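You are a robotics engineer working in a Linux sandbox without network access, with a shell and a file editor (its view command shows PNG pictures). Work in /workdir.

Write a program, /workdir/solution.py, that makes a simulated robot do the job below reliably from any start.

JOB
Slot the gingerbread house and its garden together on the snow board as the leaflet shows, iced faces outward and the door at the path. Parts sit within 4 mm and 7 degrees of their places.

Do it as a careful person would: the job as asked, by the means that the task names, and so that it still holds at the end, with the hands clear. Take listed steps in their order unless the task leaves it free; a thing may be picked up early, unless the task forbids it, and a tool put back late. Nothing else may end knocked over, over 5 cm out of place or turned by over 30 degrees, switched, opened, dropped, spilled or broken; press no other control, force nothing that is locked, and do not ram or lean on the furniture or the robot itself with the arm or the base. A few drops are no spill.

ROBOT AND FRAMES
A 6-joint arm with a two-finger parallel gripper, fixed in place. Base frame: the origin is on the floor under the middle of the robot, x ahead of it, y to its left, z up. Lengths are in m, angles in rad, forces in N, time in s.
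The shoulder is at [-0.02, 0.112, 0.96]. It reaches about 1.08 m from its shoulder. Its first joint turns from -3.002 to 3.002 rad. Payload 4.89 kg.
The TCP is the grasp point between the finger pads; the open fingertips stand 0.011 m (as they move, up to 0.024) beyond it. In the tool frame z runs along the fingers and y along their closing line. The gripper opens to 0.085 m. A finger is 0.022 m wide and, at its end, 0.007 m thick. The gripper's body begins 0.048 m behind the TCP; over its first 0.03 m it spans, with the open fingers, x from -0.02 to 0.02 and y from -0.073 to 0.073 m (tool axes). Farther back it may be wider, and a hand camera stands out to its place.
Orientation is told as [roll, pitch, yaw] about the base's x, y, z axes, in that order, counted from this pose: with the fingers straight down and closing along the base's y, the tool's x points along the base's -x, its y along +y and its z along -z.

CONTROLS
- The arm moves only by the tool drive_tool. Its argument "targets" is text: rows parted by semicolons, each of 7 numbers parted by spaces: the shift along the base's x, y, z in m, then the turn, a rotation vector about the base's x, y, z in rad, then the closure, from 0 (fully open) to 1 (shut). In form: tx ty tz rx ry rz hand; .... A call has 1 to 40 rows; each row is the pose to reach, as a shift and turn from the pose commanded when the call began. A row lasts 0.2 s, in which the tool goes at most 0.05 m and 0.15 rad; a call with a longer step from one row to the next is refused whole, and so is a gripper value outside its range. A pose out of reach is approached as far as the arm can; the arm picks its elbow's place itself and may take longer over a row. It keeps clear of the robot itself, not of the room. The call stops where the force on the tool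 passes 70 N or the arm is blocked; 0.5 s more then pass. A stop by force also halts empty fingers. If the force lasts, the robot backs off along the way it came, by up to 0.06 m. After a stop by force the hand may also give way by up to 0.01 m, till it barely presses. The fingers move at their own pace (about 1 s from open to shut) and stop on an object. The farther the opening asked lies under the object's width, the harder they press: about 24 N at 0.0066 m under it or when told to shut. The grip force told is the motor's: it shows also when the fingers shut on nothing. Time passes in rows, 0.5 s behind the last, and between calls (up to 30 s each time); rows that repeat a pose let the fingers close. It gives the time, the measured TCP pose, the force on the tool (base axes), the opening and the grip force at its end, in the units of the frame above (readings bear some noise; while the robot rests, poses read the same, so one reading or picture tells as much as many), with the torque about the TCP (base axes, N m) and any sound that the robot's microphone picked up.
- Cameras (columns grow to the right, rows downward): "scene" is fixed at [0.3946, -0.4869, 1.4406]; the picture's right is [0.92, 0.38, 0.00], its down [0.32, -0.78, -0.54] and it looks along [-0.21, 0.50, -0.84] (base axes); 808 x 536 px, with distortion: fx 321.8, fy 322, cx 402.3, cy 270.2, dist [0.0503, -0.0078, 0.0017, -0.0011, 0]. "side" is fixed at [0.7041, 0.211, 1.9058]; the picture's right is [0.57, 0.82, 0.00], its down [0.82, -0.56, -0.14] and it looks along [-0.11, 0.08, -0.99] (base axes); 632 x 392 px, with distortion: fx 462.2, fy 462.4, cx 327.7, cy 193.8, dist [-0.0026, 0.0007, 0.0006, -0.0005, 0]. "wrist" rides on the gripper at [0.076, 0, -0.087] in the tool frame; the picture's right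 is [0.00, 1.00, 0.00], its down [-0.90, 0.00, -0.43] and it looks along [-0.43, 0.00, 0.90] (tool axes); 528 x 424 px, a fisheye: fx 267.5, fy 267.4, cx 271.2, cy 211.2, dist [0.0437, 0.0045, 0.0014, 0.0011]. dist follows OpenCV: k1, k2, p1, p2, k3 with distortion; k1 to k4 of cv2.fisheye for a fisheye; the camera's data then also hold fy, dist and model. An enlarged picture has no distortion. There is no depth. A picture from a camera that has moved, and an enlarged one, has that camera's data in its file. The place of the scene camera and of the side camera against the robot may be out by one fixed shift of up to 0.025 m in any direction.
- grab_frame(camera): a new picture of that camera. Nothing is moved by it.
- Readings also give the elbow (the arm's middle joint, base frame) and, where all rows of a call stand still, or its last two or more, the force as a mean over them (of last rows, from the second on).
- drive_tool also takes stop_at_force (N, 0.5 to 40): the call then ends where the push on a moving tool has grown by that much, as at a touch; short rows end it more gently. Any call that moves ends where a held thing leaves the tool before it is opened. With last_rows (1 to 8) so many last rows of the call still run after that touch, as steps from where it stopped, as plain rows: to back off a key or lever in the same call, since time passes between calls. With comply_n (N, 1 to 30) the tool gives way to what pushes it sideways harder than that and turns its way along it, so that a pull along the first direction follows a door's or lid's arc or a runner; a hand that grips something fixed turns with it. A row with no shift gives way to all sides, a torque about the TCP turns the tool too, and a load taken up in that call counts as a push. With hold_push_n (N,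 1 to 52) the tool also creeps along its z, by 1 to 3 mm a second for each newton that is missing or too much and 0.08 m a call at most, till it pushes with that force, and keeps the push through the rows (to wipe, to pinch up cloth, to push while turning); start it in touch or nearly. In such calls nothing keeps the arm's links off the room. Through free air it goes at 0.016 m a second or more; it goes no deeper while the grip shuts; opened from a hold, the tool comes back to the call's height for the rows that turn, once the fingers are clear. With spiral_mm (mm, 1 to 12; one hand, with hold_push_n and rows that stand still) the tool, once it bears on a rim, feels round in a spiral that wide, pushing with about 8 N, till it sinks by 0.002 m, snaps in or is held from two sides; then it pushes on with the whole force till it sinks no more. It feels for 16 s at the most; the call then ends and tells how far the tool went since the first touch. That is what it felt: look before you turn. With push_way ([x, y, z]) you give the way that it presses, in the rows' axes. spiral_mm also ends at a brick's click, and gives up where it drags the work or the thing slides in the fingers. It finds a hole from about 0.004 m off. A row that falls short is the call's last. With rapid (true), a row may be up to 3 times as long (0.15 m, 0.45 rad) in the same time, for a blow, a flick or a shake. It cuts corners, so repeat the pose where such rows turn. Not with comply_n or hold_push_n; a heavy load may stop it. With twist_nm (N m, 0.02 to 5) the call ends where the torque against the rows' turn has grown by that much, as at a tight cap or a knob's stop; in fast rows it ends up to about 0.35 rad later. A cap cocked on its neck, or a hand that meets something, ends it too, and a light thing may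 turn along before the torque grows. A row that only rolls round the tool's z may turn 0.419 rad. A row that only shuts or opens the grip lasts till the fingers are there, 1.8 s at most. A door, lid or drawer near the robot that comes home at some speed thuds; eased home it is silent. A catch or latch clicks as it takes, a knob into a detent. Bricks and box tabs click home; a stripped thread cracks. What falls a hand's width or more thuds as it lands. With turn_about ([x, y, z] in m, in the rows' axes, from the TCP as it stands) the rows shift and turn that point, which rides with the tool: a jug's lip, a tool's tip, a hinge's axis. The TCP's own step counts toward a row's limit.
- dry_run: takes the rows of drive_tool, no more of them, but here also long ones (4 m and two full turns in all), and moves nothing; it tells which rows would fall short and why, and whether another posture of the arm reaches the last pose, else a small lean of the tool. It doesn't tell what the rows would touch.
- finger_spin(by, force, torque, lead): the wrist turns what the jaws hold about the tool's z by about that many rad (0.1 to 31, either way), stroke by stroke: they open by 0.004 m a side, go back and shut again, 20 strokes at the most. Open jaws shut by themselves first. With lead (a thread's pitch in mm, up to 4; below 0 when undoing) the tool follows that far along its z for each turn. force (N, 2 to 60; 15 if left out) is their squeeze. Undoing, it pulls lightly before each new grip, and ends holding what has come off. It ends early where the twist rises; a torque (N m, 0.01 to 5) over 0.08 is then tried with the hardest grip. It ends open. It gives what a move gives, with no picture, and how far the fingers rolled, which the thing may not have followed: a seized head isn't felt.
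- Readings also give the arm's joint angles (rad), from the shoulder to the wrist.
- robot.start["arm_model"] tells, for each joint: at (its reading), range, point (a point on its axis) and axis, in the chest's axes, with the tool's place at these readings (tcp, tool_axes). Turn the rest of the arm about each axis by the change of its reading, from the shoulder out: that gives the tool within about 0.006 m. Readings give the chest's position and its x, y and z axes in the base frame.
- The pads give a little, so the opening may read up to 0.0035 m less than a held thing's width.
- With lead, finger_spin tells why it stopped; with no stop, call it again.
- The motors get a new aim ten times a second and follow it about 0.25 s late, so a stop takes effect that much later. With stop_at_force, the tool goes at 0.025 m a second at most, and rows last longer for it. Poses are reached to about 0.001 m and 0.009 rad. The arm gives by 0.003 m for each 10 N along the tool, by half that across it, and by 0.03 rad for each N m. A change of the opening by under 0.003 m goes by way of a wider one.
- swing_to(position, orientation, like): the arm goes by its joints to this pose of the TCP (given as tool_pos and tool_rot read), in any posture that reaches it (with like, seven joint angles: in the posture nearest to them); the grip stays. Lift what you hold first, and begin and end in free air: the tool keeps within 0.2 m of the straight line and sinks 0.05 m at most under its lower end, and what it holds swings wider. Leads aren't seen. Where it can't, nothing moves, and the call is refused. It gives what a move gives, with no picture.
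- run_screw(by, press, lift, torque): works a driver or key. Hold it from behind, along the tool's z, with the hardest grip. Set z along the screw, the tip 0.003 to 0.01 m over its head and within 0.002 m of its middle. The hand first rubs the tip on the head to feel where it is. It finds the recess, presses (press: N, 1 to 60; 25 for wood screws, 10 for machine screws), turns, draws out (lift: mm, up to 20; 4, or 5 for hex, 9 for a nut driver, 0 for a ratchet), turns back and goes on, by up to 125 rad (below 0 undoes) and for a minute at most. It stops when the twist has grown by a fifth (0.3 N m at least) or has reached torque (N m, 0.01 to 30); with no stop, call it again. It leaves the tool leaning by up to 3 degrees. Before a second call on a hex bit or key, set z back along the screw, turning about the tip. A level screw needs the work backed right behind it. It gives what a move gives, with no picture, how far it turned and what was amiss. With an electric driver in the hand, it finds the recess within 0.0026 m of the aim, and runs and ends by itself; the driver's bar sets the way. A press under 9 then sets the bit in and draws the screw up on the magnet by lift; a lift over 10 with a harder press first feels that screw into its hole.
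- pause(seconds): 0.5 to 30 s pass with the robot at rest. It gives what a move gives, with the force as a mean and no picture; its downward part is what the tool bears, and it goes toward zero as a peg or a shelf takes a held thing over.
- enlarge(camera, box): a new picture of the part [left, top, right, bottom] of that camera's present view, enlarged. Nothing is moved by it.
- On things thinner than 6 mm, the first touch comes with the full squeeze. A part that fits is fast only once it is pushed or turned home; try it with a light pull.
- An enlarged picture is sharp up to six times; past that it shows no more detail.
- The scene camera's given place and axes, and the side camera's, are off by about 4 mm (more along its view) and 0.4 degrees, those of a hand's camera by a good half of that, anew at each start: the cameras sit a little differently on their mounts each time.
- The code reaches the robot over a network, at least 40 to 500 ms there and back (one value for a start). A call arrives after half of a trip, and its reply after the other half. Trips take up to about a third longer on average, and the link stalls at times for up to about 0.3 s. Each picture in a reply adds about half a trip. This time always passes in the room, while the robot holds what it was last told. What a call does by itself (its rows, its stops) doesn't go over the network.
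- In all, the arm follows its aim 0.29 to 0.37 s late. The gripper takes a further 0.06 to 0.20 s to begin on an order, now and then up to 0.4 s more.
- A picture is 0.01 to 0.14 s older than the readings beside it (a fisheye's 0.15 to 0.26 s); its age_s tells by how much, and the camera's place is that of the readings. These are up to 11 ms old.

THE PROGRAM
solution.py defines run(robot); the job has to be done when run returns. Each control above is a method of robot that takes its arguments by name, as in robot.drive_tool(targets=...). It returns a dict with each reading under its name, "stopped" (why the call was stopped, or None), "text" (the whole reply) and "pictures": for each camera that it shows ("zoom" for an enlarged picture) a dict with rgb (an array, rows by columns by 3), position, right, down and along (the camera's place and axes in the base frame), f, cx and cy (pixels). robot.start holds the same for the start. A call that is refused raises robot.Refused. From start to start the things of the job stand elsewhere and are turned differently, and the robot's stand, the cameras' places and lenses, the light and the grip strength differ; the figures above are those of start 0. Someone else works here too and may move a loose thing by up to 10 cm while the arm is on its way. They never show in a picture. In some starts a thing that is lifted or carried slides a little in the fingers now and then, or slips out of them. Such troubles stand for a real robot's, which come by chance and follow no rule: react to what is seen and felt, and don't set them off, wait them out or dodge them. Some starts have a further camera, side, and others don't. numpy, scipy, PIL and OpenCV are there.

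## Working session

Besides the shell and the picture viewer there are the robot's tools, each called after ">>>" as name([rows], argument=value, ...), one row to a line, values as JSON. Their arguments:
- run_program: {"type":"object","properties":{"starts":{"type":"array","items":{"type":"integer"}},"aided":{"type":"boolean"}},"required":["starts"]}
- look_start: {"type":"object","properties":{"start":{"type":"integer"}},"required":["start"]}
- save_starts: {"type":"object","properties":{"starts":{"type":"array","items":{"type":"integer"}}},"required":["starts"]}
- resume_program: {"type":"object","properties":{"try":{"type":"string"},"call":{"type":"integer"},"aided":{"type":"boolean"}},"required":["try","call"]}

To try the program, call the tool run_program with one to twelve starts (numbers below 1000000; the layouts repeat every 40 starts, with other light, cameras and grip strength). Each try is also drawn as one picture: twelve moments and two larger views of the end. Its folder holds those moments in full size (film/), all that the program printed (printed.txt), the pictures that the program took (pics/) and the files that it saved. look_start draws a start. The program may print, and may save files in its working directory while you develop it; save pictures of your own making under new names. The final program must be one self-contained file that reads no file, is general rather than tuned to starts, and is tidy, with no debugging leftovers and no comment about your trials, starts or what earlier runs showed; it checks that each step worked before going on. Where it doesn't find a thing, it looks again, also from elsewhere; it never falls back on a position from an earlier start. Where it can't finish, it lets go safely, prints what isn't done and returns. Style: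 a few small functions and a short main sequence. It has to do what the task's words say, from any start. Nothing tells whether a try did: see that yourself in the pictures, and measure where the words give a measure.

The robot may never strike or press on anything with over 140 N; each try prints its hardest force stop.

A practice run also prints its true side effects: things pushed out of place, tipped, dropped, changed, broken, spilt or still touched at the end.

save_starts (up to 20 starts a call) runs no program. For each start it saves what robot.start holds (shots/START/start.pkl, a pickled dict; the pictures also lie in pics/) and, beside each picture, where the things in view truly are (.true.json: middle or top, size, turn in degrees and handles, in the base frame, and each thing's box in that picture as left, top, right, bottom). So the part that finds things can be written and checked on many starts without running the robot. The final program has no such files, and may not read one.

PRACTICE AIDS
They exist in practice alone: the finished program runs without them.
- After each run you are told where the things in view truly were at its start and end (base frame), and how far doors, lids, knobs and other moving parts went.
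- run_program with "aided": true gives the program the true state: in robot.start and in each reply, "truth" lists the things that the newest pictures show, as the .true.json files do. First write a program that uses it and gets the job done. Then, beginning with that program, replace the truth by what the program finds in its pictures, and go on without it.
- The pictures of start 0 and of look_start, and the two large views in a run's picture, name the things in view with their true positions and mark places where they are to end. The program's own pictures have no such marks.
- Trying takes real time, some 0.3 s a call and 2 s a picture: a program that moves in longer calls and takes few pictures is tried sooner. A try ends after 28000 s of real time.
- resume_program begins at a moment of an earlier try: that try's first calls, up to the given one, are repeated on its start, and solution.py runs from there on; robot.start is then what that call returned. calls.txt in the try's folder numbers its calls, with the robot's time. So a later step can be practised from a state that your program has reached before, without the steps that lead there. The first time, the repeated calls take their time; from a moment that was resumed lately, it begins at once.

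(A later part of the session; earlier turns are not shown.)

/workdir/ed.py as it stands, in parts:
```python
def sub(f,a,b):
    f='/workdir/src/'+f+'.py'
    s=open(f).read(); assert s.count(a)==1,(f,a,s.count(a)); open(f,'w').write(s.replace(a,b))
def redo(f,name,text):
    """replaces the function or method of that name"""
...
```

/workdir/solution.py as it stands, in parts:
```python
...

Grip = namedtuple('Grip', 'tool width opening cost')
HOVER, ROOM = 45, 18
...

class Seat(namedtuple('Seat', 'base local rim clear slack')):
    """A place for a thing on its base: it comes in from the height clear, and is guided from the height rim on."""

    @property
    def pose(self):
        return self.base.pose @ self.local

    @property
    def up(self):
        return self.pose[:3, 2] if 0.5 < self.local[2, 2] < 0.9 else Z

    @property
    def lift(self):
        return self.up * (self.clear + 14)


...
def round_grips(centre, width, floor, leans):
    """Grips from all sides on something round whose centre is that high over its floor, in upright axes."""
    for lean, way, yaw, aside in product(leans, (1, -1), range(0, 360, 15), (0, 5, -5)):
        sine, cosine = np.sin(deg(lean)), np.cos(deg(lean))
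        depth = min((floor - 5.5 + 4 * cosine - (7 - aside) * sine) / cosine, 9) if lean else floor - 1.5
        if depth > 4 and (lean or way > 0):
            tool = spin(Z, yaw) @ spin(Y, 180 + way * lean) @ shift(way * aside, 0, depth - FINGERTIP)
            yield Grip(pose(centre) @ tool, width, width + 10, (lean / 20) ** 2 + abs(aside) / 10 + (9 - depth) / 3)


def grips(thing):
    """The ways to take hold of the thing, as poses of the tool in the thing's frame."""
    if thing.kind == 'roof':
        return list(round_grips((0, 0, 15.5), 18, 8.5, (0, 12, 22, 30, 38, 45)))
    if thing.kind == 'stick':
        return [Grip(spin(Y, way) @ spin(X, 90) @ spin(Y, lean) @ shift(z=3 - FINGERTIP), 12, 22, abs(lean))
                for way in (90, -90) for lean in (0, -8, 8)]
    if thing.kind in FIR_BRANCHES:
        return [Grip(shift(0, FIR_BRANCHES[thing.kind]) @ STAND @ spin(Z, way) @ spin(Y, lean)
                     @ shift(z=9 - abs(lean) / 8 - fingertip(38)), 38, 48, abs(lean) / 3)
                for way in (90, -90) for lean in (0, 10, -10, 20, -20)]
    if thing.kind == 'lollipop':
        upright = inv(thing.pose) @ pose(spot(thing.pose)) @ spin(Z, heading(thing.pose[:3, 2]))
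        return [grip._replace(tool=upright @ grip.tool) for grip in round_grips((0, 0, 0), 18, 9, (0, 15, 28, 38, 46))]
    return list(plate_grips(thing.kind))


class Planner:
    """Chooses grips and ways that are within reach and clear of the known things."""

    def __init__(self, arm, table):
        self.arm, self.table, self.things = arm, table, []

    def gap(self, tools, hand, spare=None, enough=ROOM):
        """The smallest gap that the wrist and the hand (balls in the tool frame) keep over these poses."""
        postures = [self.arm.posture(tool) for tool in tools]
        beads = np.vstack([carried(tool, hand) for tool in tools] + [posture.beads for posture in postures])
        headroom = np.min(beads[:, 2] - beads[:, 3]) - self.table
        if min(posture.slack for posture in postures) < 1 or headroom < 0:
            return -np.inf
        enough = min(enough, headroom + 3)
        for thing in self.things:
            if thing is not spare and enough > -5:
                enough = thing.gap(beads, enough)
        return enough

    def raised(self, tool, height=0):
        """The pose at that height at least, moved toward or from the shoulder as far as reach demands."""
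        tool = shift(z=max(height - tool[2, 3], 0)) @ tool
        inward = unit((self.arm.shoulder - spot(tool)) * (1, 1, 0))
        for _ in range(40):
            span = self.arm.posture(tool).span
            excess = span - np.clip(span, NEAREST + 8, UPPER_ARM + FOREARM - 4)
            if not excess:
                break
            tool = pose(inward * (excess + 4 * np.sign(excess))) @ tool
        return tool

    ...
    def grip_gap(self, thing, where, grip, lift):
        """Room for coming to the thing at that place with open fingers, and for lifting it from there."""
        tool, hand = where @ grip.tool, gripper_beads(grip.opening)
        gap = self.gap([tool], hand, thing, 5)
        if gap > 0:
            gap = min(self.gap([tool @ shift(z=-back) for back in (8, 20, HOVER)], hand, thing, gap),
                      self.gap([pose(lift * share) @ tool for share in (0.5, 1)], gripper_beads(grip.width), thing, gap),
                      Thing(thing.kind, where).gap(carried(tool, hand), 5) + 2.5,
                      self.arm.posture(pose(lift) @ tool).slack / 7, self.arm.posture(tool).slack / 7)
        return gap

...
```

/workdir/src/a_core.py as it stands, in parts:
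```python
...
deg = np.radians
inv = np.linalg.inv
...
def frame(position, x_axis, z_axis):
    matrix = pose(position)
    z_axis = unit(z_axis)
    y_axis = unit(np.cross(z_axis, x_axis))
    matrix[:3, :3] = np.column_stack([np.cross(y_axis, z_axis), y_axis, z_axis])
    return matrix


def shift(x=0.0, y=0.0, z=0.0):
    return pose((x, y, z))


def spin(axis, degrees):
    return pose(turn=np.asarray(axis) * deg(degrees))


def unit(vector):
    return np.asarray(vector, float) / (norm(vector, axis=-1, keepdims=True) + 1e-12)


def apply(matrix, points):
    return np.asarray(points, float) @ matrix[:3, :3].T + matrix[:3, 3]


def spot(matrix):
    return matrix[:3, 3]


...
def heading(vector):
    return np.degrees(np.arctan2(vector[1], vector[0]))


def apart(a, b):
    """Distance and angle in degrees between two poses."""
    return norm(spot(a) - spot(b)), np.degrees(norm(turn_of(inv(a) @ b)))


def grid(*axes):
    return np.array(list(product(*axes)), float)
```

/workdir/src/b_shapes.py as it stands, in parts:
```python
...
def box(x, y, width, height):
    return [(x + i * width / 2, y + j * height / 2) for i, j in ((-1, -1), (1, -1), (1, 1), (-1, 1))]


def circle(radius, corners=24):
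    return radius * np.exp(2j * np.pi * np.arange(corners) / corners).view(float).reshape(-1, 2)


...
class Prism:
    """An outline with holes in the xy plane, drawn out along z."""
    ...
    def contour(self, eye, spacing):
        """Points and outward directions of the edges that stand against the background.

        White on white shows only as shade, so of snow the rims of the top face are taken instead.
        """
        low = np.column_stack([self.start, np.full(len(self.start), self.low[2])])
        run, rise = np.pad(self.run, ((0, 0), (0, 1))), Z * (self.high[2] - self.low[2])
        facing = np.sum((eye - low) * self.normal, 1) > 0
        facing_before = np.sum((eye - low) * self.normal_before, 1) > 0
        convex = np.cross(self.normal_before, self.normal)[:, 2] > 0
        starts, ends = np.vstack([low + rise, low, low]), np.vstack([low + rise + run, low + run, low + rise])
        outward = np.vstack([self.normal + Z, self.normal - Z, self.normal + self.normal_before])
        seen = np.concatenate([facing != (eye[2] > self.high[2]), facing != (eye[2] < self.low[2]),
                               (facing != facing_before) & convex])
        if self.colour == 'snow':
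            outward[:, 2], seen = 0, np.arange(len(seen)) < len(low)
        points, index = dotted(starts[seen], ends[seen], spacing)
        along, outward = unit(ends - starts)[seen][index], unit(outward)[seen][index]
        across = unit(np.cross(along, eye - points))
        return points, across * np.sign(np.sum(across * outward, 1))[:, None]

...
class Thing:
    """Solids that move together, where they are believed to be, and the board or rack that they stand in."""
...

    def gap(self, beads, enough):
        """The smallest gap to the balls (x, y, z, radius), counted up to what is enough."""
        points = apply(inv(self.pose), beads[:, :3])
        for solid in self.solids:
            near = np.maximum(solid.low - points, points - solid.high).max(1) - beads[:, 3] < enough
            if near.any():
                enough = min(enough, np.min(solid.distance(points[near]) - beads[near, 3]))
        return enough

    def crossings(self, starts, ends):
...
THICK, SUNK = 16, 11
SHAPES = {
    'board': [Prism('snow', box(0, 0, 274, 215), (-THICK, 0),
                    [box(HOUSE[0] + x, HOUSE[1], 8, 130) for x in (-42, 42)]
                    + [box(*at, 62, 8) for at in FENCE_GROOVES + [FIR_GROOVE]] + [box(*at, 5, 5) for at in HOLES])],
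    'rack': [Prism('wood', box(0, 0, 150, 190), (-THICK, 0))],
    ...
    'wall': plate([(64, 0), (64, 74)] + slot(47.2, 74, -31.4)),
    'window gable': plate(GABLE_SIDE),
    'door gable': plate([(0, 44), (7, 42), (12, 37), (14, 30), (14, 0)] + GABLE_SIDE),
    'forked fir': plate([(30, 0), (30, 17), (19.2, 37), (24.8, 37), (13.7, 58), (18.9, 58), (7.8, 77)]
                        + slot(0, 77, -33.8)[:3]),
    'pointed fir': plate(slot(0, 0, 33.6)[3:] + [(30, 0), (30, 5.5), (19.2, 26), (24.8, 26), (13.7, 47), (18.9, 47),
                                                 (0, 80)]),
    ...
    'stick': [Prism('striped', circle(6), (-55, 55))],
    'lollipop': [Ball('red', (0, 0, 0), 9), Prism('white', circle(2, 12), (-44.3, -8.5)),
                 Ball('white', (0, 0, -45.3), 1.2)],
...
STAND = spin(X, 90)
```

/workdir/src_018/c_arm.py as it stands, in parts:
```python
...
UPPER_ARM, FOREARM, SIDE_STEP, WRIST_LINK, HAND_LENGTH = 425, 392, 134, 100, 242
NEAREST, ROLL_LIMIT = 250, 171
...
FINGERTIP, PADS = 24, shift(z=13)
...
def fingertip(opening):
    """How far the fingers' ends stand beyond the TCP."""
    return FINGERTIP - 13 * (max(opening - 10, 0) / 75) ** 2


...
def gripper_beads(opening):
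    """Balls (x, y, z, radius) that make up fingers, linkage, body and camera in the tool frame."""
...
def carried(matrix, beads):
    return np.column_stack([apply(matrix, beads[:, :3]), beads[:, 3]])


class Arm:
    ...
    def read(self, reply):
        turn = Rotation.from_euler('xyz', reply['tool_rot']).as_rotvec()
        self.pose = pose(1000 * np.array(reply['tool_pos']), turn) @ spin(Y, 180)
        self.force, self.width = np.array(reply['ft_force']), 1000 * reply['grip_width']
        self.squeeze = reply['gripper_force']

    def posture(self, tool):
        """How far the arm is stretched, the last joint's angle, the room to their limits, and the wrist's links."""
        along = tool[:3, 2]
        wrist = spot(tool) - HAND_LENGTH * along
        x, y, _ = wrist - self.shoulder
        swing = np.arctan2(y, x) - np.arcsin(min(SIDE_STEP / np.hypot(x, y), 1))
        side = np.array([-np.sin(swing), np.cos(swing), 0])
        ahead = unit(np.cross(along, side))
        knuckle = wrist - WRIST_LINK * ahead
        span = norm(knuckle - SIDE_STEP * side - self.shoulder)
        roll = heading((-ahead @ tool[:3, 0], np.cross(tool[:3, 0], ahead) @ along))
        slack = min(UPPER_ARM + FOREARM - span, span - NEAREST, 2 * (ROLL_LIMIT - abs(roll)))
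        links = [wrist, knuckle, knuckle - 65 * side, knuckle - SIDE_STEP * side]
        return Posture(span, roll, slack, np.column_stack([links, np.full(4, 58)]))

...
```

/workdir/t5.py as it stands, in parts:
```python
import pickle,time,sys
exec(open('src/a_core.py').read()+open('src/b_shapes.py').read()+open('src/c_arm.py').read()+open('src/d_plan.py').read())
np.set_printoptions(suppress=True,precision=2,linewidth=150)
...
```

```bash
cd /workdir && cat > src/d_plan.py <<'E'

# ---------------------------------------------------------------- planning

Grip = namedtuple('Grip', 'tool width opening cost')
HOVER, ROOM = 45, 18
GABLE_HOLDS, GABLE_TAB = [(0, 98, 0), (17, 86, 0), (57, 38, -75)], (42.8, 86.9, -45, 16, [0])
FACE_HOLDS = {'wall': [(0, 69, 0), (25, 69, 0), (59, 34, -90)], 'window gable': GABLE_HOLDS, 'door gable': GABLE_HOLDS,
              'fence': [(0, 41, 0), (25, 30, -45)]}
EDGE_HOLDS = {'wall': [(0, 37, 90, 74, (0, 15, 30)), (20, 37, 90, 74, (0, 15, 30))], 'window gable': [GABLE_TAB],
              'door gable': [GABLE_TAB, (38, 16, 0, 48, (0, 15))], 'fence': [(0, 26, 0, 60, (0, 30, 45, 60))],
              'forked fir': [(0, 58, 0, 38, (30, 45, 60))], 'pointed fir': [(0, 47, 0, 38, (30, 45, 60))]}
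PAD_MIDDLE = {0: 11, 15: 7, 30: 2.5, 45: 0, 60: -2}  # by lean: from a pad's lowest corner to where it bears on an edge


class Seat(namedtuple('Seat', 'base local rim clear slack')):
    """A place for a thing on its base: it comes in from the height clear, and is guided from the height rim on."""

    @property
    def pose(self):
        return self.base.pose @ self.local

    @property
    def up(self):
        return self.pose[:3, 2] if 0.5 < self.local[2, 2] < 0.9 else Z

    @property
    def lift(self):
        return self.up * (self.clear + 14)


def face_grips(kind):
    """Grips on both faces of a plate, with the fingers in its plane."""
    for (x, y, way), side, lean, flip in product(FACE_HOLDS.get(kind, []), (1, -1), range(-60, 61, 15), (0, 180)):
        if x or (side > 0 and abs(lean) < 50):
            tool = shift(side * x, y) @ spin(Z, side * way + lean) @ STAND @ spin(Z, flip) @ shift(z=12 - FINGERTIP)
            yield Grip(tool, 7, 19, (abs(lean) + abs(way) + x) / 10)


def edge_grips(kind):
    """Grips across a plate by two of its edges, with fingertips that stay clear of what it lies on."""
    for (x, y, way, width, leans), side, face in product(EDGE_HOLDS[kind], (1, -1), (0, 180)):
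        for lean, sense, depth, flip in product(leans, (1, -1), (2.3, 1.3), (0, 180)):
            if (x or side > 0) and (lean or sense > 0):
                corner = shift(side * x, y) @ spin(Z, side * way + 90) @ spin(Y, face) \
                    @ shift(-sense * PAD_MIDDLE[lean], 0, -depth)
                tool = corner @ spin(Y, 180 + sense * lean) @ shift(-11 * sense, 0, -fingertip(width)) @ spin(Z, flip)
                yield Grip(tool, width, width + 10, 25 + x / 10 - 2 * depth)


def round_grips(centre, width, floor, leans):
    """Grips from all sides on something round whose centre is that high over its floor, in upright axes."""
    for lean, way, yaw, aside in product(leans, (1, -1), range(0, 360, 15), (0, 5, -5)):
        sine, cosine = np.sin(deg(lean)), np.cos(deg(lean))
        depth = min((floor - 5.5 + 4 * cosine - (7 - aside) * sine) / cosine, 9) if lean else floor - 1.5
        if depth > 4 and (lean or way > 0):
            tool = spin(Z, yaw) @ spin(Y, 180 + way * lean) @ shift(way * aside, 0, depth - FINGERTIP)
            yield Grip(pose(centre) @ tool, width, width + 10, (lean / 20) ** 2 + abs(aside) / 10 + (9 - depth) / 3)


def grips(thing):
    """The ways to take hold of the thing, as poses of the tool in the thing's frame."""
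    if thing.kind == 'roof':
        return list(round_grips((0, 0, 15.5), 18, 8.5, (0, 12, 22, 30, 38, 45)))
    if thing.kind == 'stick':
        return [Grip(shift(z=aside) @ spin(Y, way) @ STAND @ spin(Y, lean) @ shift(z=3 - FINGERTIP), 12, 22,
                     abs(lean) + abs(aside)) for way, lean, aside in product((90, -90), (0, -8, 8), (0, -20, 20))]
    if thing.kind == 'lollipop':
        upright = inv(thing.pose) @ pose(spot(thing.pose)) @ spin(Z, heading(thing.pose[:3, 2]))
        return [grip._replace(tool=upright @ grip.tool) for grip in round_grips((0, 0, 0), 18, 9, (0, 15, 28, 38, 46))]
    if 'fir' in thing.kind:
        return [Grip(shift(*EDGE_HOLDS[thing.kind][0][:2]) @ STAND @ spin(Z, way) @ spin(Y, lean)
                     @ shift(z=9 - abs(lean) / 8 - fingertip(38)), 38, 48, abs(lean) / 3)
                for way in (90, -90) for lean in (0, 10, -10, 20, -20)] + list(edge_grips(thing.kind))
    return [*face_grips(thing.kind), *edge_grips(thing.kind)]


class Planner:
    """Chooses grips and ways that are within reach and clear of the known things."""

    def __init__(self, arm):
        self.arm, self.things = arm, []
        self.table, self.stand = Thing('table', shift(z=740) @ spin(Z, -90)), Thing('stand', pose(arm.shoulder))

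    @property
    def level(self):
        return self.table.pose[2, 3]

    def gap(self, tools, hand, spare=None, enough=ROOM):
        """The smallest gap that the wrist and the hand (balls in the tool frame) keep over these poses."""
        postures = [self.arm.posture(tool) for tool in tools]
        if min(posture.slack for posture in postures) < -3:
            return -np.inf
        beads = np.vstack([carried(tool, hand) for tool in tools] + [posture.beads for posture in postures])
        for thing in (self.table, self.stand, *self.things):
            if thing is not spare and enough > -5:
                enough = thing.gap(beads, enough)
        return enough

    def raised(self, tool, height=0):
        """The pose at that height at least, moved toward or from the shoulder as far as reach demands."""
        tool = shift(z=max(height - tool[2, 3], 0)) @ tool
        inward = unit((self.arm.shoulder - spot(tool)) * (1, 1, 0))
        for _ in range(40):
            span = self.arm.posture(tool).span
            excess = span - np.clip(span, NEAREST + 8, UPPER_ARM + FOREARM - 4)
            if not excess:
                break
            tool = pose(inward * (excess + 4 * np.sign(excess))) @ tool
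        return tool

    def way(self, a, b, hand, spare):
        """Waypoints from a to b, no higher than needed and with the tool upright between them if need be; or None."""
        first, last = (self.gap([end], hand, spare) - 1.5 for end in (a, b))
        heights = np.arange(min(a[2, 3], b[2, 3]), max(a[2, 3], b[2, 3], self.level + 330) + 31, 30)
        for upright, height in product((False, True), heights):
            stops = [a, self.raised(a, height), self.raised(b, height), b]
            if upright:
                stops[2:2] = [self.raised(self.arm.rolled(spot(p), -Z, self.arm.posture(p).roll)) for p in stops[1:3]]
            needs = [first, *[ROOM] * (len(stops) - 3), max(last, -5)]
            if all(self.gap(self.arm.glide(p, q, 12), hand, spare) >= need for p, q, need in zip(stops, stops[1:], needs)):
                return [q for p, q in zip(stops, stops[1:-1]) if max(apart(p, q)) > 0.01 < max(apart(q, b))] + [b]
        return None

    def grip_gap(self, thing, where, grip, lift):
        """Room for coming to the thing at that place with open fingers, and for lifting it from there."""
        tool, hand = where @ grip.tool, gripper_beads(grip.opening)
        gap = self.gap([tool], hand, thing, 5)
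        if gap > 0:
            gap = min(self.gap([tool @ shift(z=-back) for back in (8, 20, HOVER)], hand, thing, gap),
                      self.gap([pose(lift * share) @ tool for share in (0.5, 1)], gripper_beads(grip.width), thing, gap),
                      Thing(thing.kind, where).gap(carried(tool, hand), 5) + 2.5,
                      *[self.arm.posture(end).slack / 7 for end in (tool, pose(lift) @ tool)])
        return gap

    def picks(self, thing, choices):
        """Those of the grips that have room where the thing is now; tight ones cost more."""
        gaps = [self.grip_gap(thing, thing.pose, grip, thing.lift) for grip in choices]
        return [grip._replace(cost=grip.cost + max(4 - gap, 0)) for grip, gap in zip(choices, gaps) if gap > 0.5]

    def transfer(self, thing, picks, seats, least=0.5):
        """The best pair of one of the grips and one of the seats that leaves that gap at least, or None."""
        options, best = [], (np.inf, None)
        for grip, seat in product(picks, seats):
            tools = self.arm.aim, thing.pose @ grip.tool, seat.pose @ grip.tool
            if tools[2][2, 2] < least / 2 - 0.7 or tools[2][2, 2] < -0.45:
                effort = sum(3 - np.sum(p[:3, :3] * q[:3, :3]) for p, q in zip(tools, tools[1:])) / 8
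                options.append((grip.cost + effort - 4 * tools[2][2, 2] ** 2, grip, seat))
        for cost, grip, seat in sorted(options, key=lambda option: option[0])[:600]:
            gap = self.grip_gap(thing, seat.pose, grip, seat.lift) if cost < best[0] else least
            if gap > least and cost + max(4 - gap, 0) < best[0]:
                best = cost + max(4 - gap, 0), (grip, seat)
        return best[1]
E
python - <<'E'
from ed import *
sub('d_plan',"            if tools[2][2, 2] < least / 2 - 0.7 or tools[2][2, 2] < -0.45:","            if tools[2][2, 2] < -0.45 or least < 0:")
sub('c_arm',"        slack = min(UPPER_ARM + FOREARM - span, span - NEAREST, 2 * (ROLL_LIMIT - abs(roll)))","        slack = min(UPPER_ARM + FOREARM - span, span - NEAREST, 2 * (ROLL_LIMIT - abs(roll)),\n                    300 * (0.95 - abs(along @ side)))")
redo('c_arm','glide','''
    def rolled(self, position, along, roll):
        """The pose with the fingers pointing that way and the last joint at that angle."""
        tool = frame(position, (0.6, 0.8, 0.1), along)
        return tool @ spin(Z, roll - self.posture(tool).roll)

    def glide(self, a, b, step=45, turn_step=7):
        """Poses on a straight way from a to b that keeps the last joint within its range."""
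        rolls = self.posture(a).roll, self.posture(b).roll
        count = int(max(1, np.ceil(apart(a, b)[0] / step), np.ceil(apart(a, b)[1] / turn_step)))
        while True:
            blends = [(a + share * (b - a), np.interp(share, (0, 1), rolls)) for share in np.arange(1, count + 1) / count]
            poses = [self.rolled(spot(blend), blend[:3, 2], roll) for blend, roll in blends]
            if max(apart(p, q)[1] for p, q in zip([a] + poses, poses)) <= turn_step + 0.1 or count > 300:
                return poses
            count += 1 + count // 10
''')
sub('b_shapes',"SHAPES = {\n","SHAPES = {\n    'table': [Prism('table', box(0, 800, 2400, 1600), (-700, 0))],\n    'stand': [Prism('steel', box(-40, -42, 290, 350), (-900, -160)), Prism('steel', circle(80, 8), (-160, 80))],\n")
sub('b_shapes',"        if self.colour == 'snow':","        if self.colour in ('snow', 'table'):")
sub('b_shapes',"so of snow the rims of the top face are taken instead.","so of board and table the rims of the top face are taken instead.")
sub('b_shapes','''    def gap(self, beads, enough):
        """The smallest gap to the balls (x, y, z, radius), counted up to what is enough."""
        points = apply(inv(self.pose), beads[:, :3])
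        for solid in self.solids:
            near = np.maximum(solid.low - points, points - solid.high).max(1) - beads[:, 3] < enough
            if near.any():
                enough = min(enough, np.min(solid.distance(points[near]) - beads[near, 3]))
        return enough
''','''    def distance(self, points, enough):
        """How far the points are from the surface, counted up to what is enough."""
        points, distance = apply(inv(self.pose), points), np.zeros(len(points)) + enough
        for solid in self.solids:
            near = np.maximum(solid.low - points, points - solid.high).max(1) < distance
            if near.any():
                distance[near] = np.minimum(distance[near], solid.distance(points[near]))
        return distance

    def gap(self, beads, enough):
        """The smallest gap to the balls (x, y, z, radius), counted up to what is enough."""
        return np.min(self.distance(beads[:, :3], enough + beads[:, 3]) - beads[:, 3])
''')
E
cat > t27.py <<'E'
exec(''.join(open(f).read() for f in ['src/a_core.py','src/b_shapes.py','src/c_arm.py','src/d_plan.py']))
np.set_printoptions(suppress=True,precision=1)
# true corners of the pads in the plate's frame
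for kind in ('fence','wall'):
  for g in list(edge_grips(kind))[:32:2]:
    c=apply(g.tool,grid((-11,11),[g.width/2],[fingertip(g.width)]))
    print(kind,g.tool[:3,2].round(2),c[0],c[1],g.cost)
E
python t27.py | head -24
```

```text
fence [ 0.  0. -1.] [-30.   37.   -2.3] [-30.   15.   -2.3] 20.4
fence [ 0.  0. -1.] [-30.   37.   -1.3] [-30.   15.   -1.3] 22.4
fence [-0.  -0.5 -0.9] [-30.   42.6 -13.3] [-30.   23.5  -2.3] 20.4
fence [-0.  -0.5 -0.9] [-30.   42.6 -12.3] [-30.   23.5  -1.3] 22.4
fence [ 0.   0.5 -0.9] [-30.   28.5  -2.3] [-30.    9.4 -13.3] 20.4
fence [ 0.   0.5 -0.9] [-30.   28.5  -1.3] [-30.    9.4 -12.3] 22.4
fence [-0.  -0.7 -0.7] [-30.   41.6 -17.9] [-30.   26.   -2.3] 20.4
fence [-0.  -0.7 -0.7] [-30.   41.6 -16.9] [-30.   26.   -1.3] 22.4
fence [ 0.   0.7 -0.7] [-30.   26.   -2.3] [-30.   10.4 -17.9] 20.4
fence [ 0.   0.7 -0.7] [-30.   26.   -1.3] [-30.   10.4 -16.9] 22.4
fence [-0.  -0.9 -0.5] [-30.   39.  -21.4] [-30.   28.   -2.3] 20.4
fence [-0.  -0.9 -0.5] [-30.   39.  -20.4] [-30.   28.   -1.3] 22.4
fence [ 0.   0.9 -0.5] [-30.   24.   -2.3] [-30.   13.  -21.4] 20.4
fence [ 0.   0.9 -0.5] [-30.   24.   -1.3] [-30.   13.  -20.4] 22.4
fence [-0. -0.  1.] [-30.   15.    2.3] [-30.   37.    2.3] 20.4
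fence [-0. -0.  1.] [-30.   15.    1.3] [-30.   37.    1.3] 22.4
wall [-0.  0. -1.] [-11.    0.   -2.3] [11.   0.  -2.3] 20.4
wall [-0.  0. -1.] [-11.    0.   -1.3] [11.   0.  -1.3] 22.4
wall [ 0.3 -0.  -1. ] [-14.3   0.   -8. ] [ 7.   0.  -2.3] 20.4
wall [ 0.3 -0.  -1. ] [-14.3   0.   -7. ] [ 7.   0.  -1.3] 22.4
wall [-0.3  0.  -1. ] [-7.   0.  -2.3] [14.3  0.  -8. ] 20.4
wall [-0.3  0.  -1. ] [-7.   0.  -1.3] [14.3  0.  -7. ] 22.4
wall [ 0.5 -0.  -0.9] [-16.6   0.  -13.3] [ 2.5  0.  -2.3] 20.4
wall [ 0.5 -0.  -0.9] [-16.6   0.  -12.3] [ 2.5  0.  -1.3] 22.4
```

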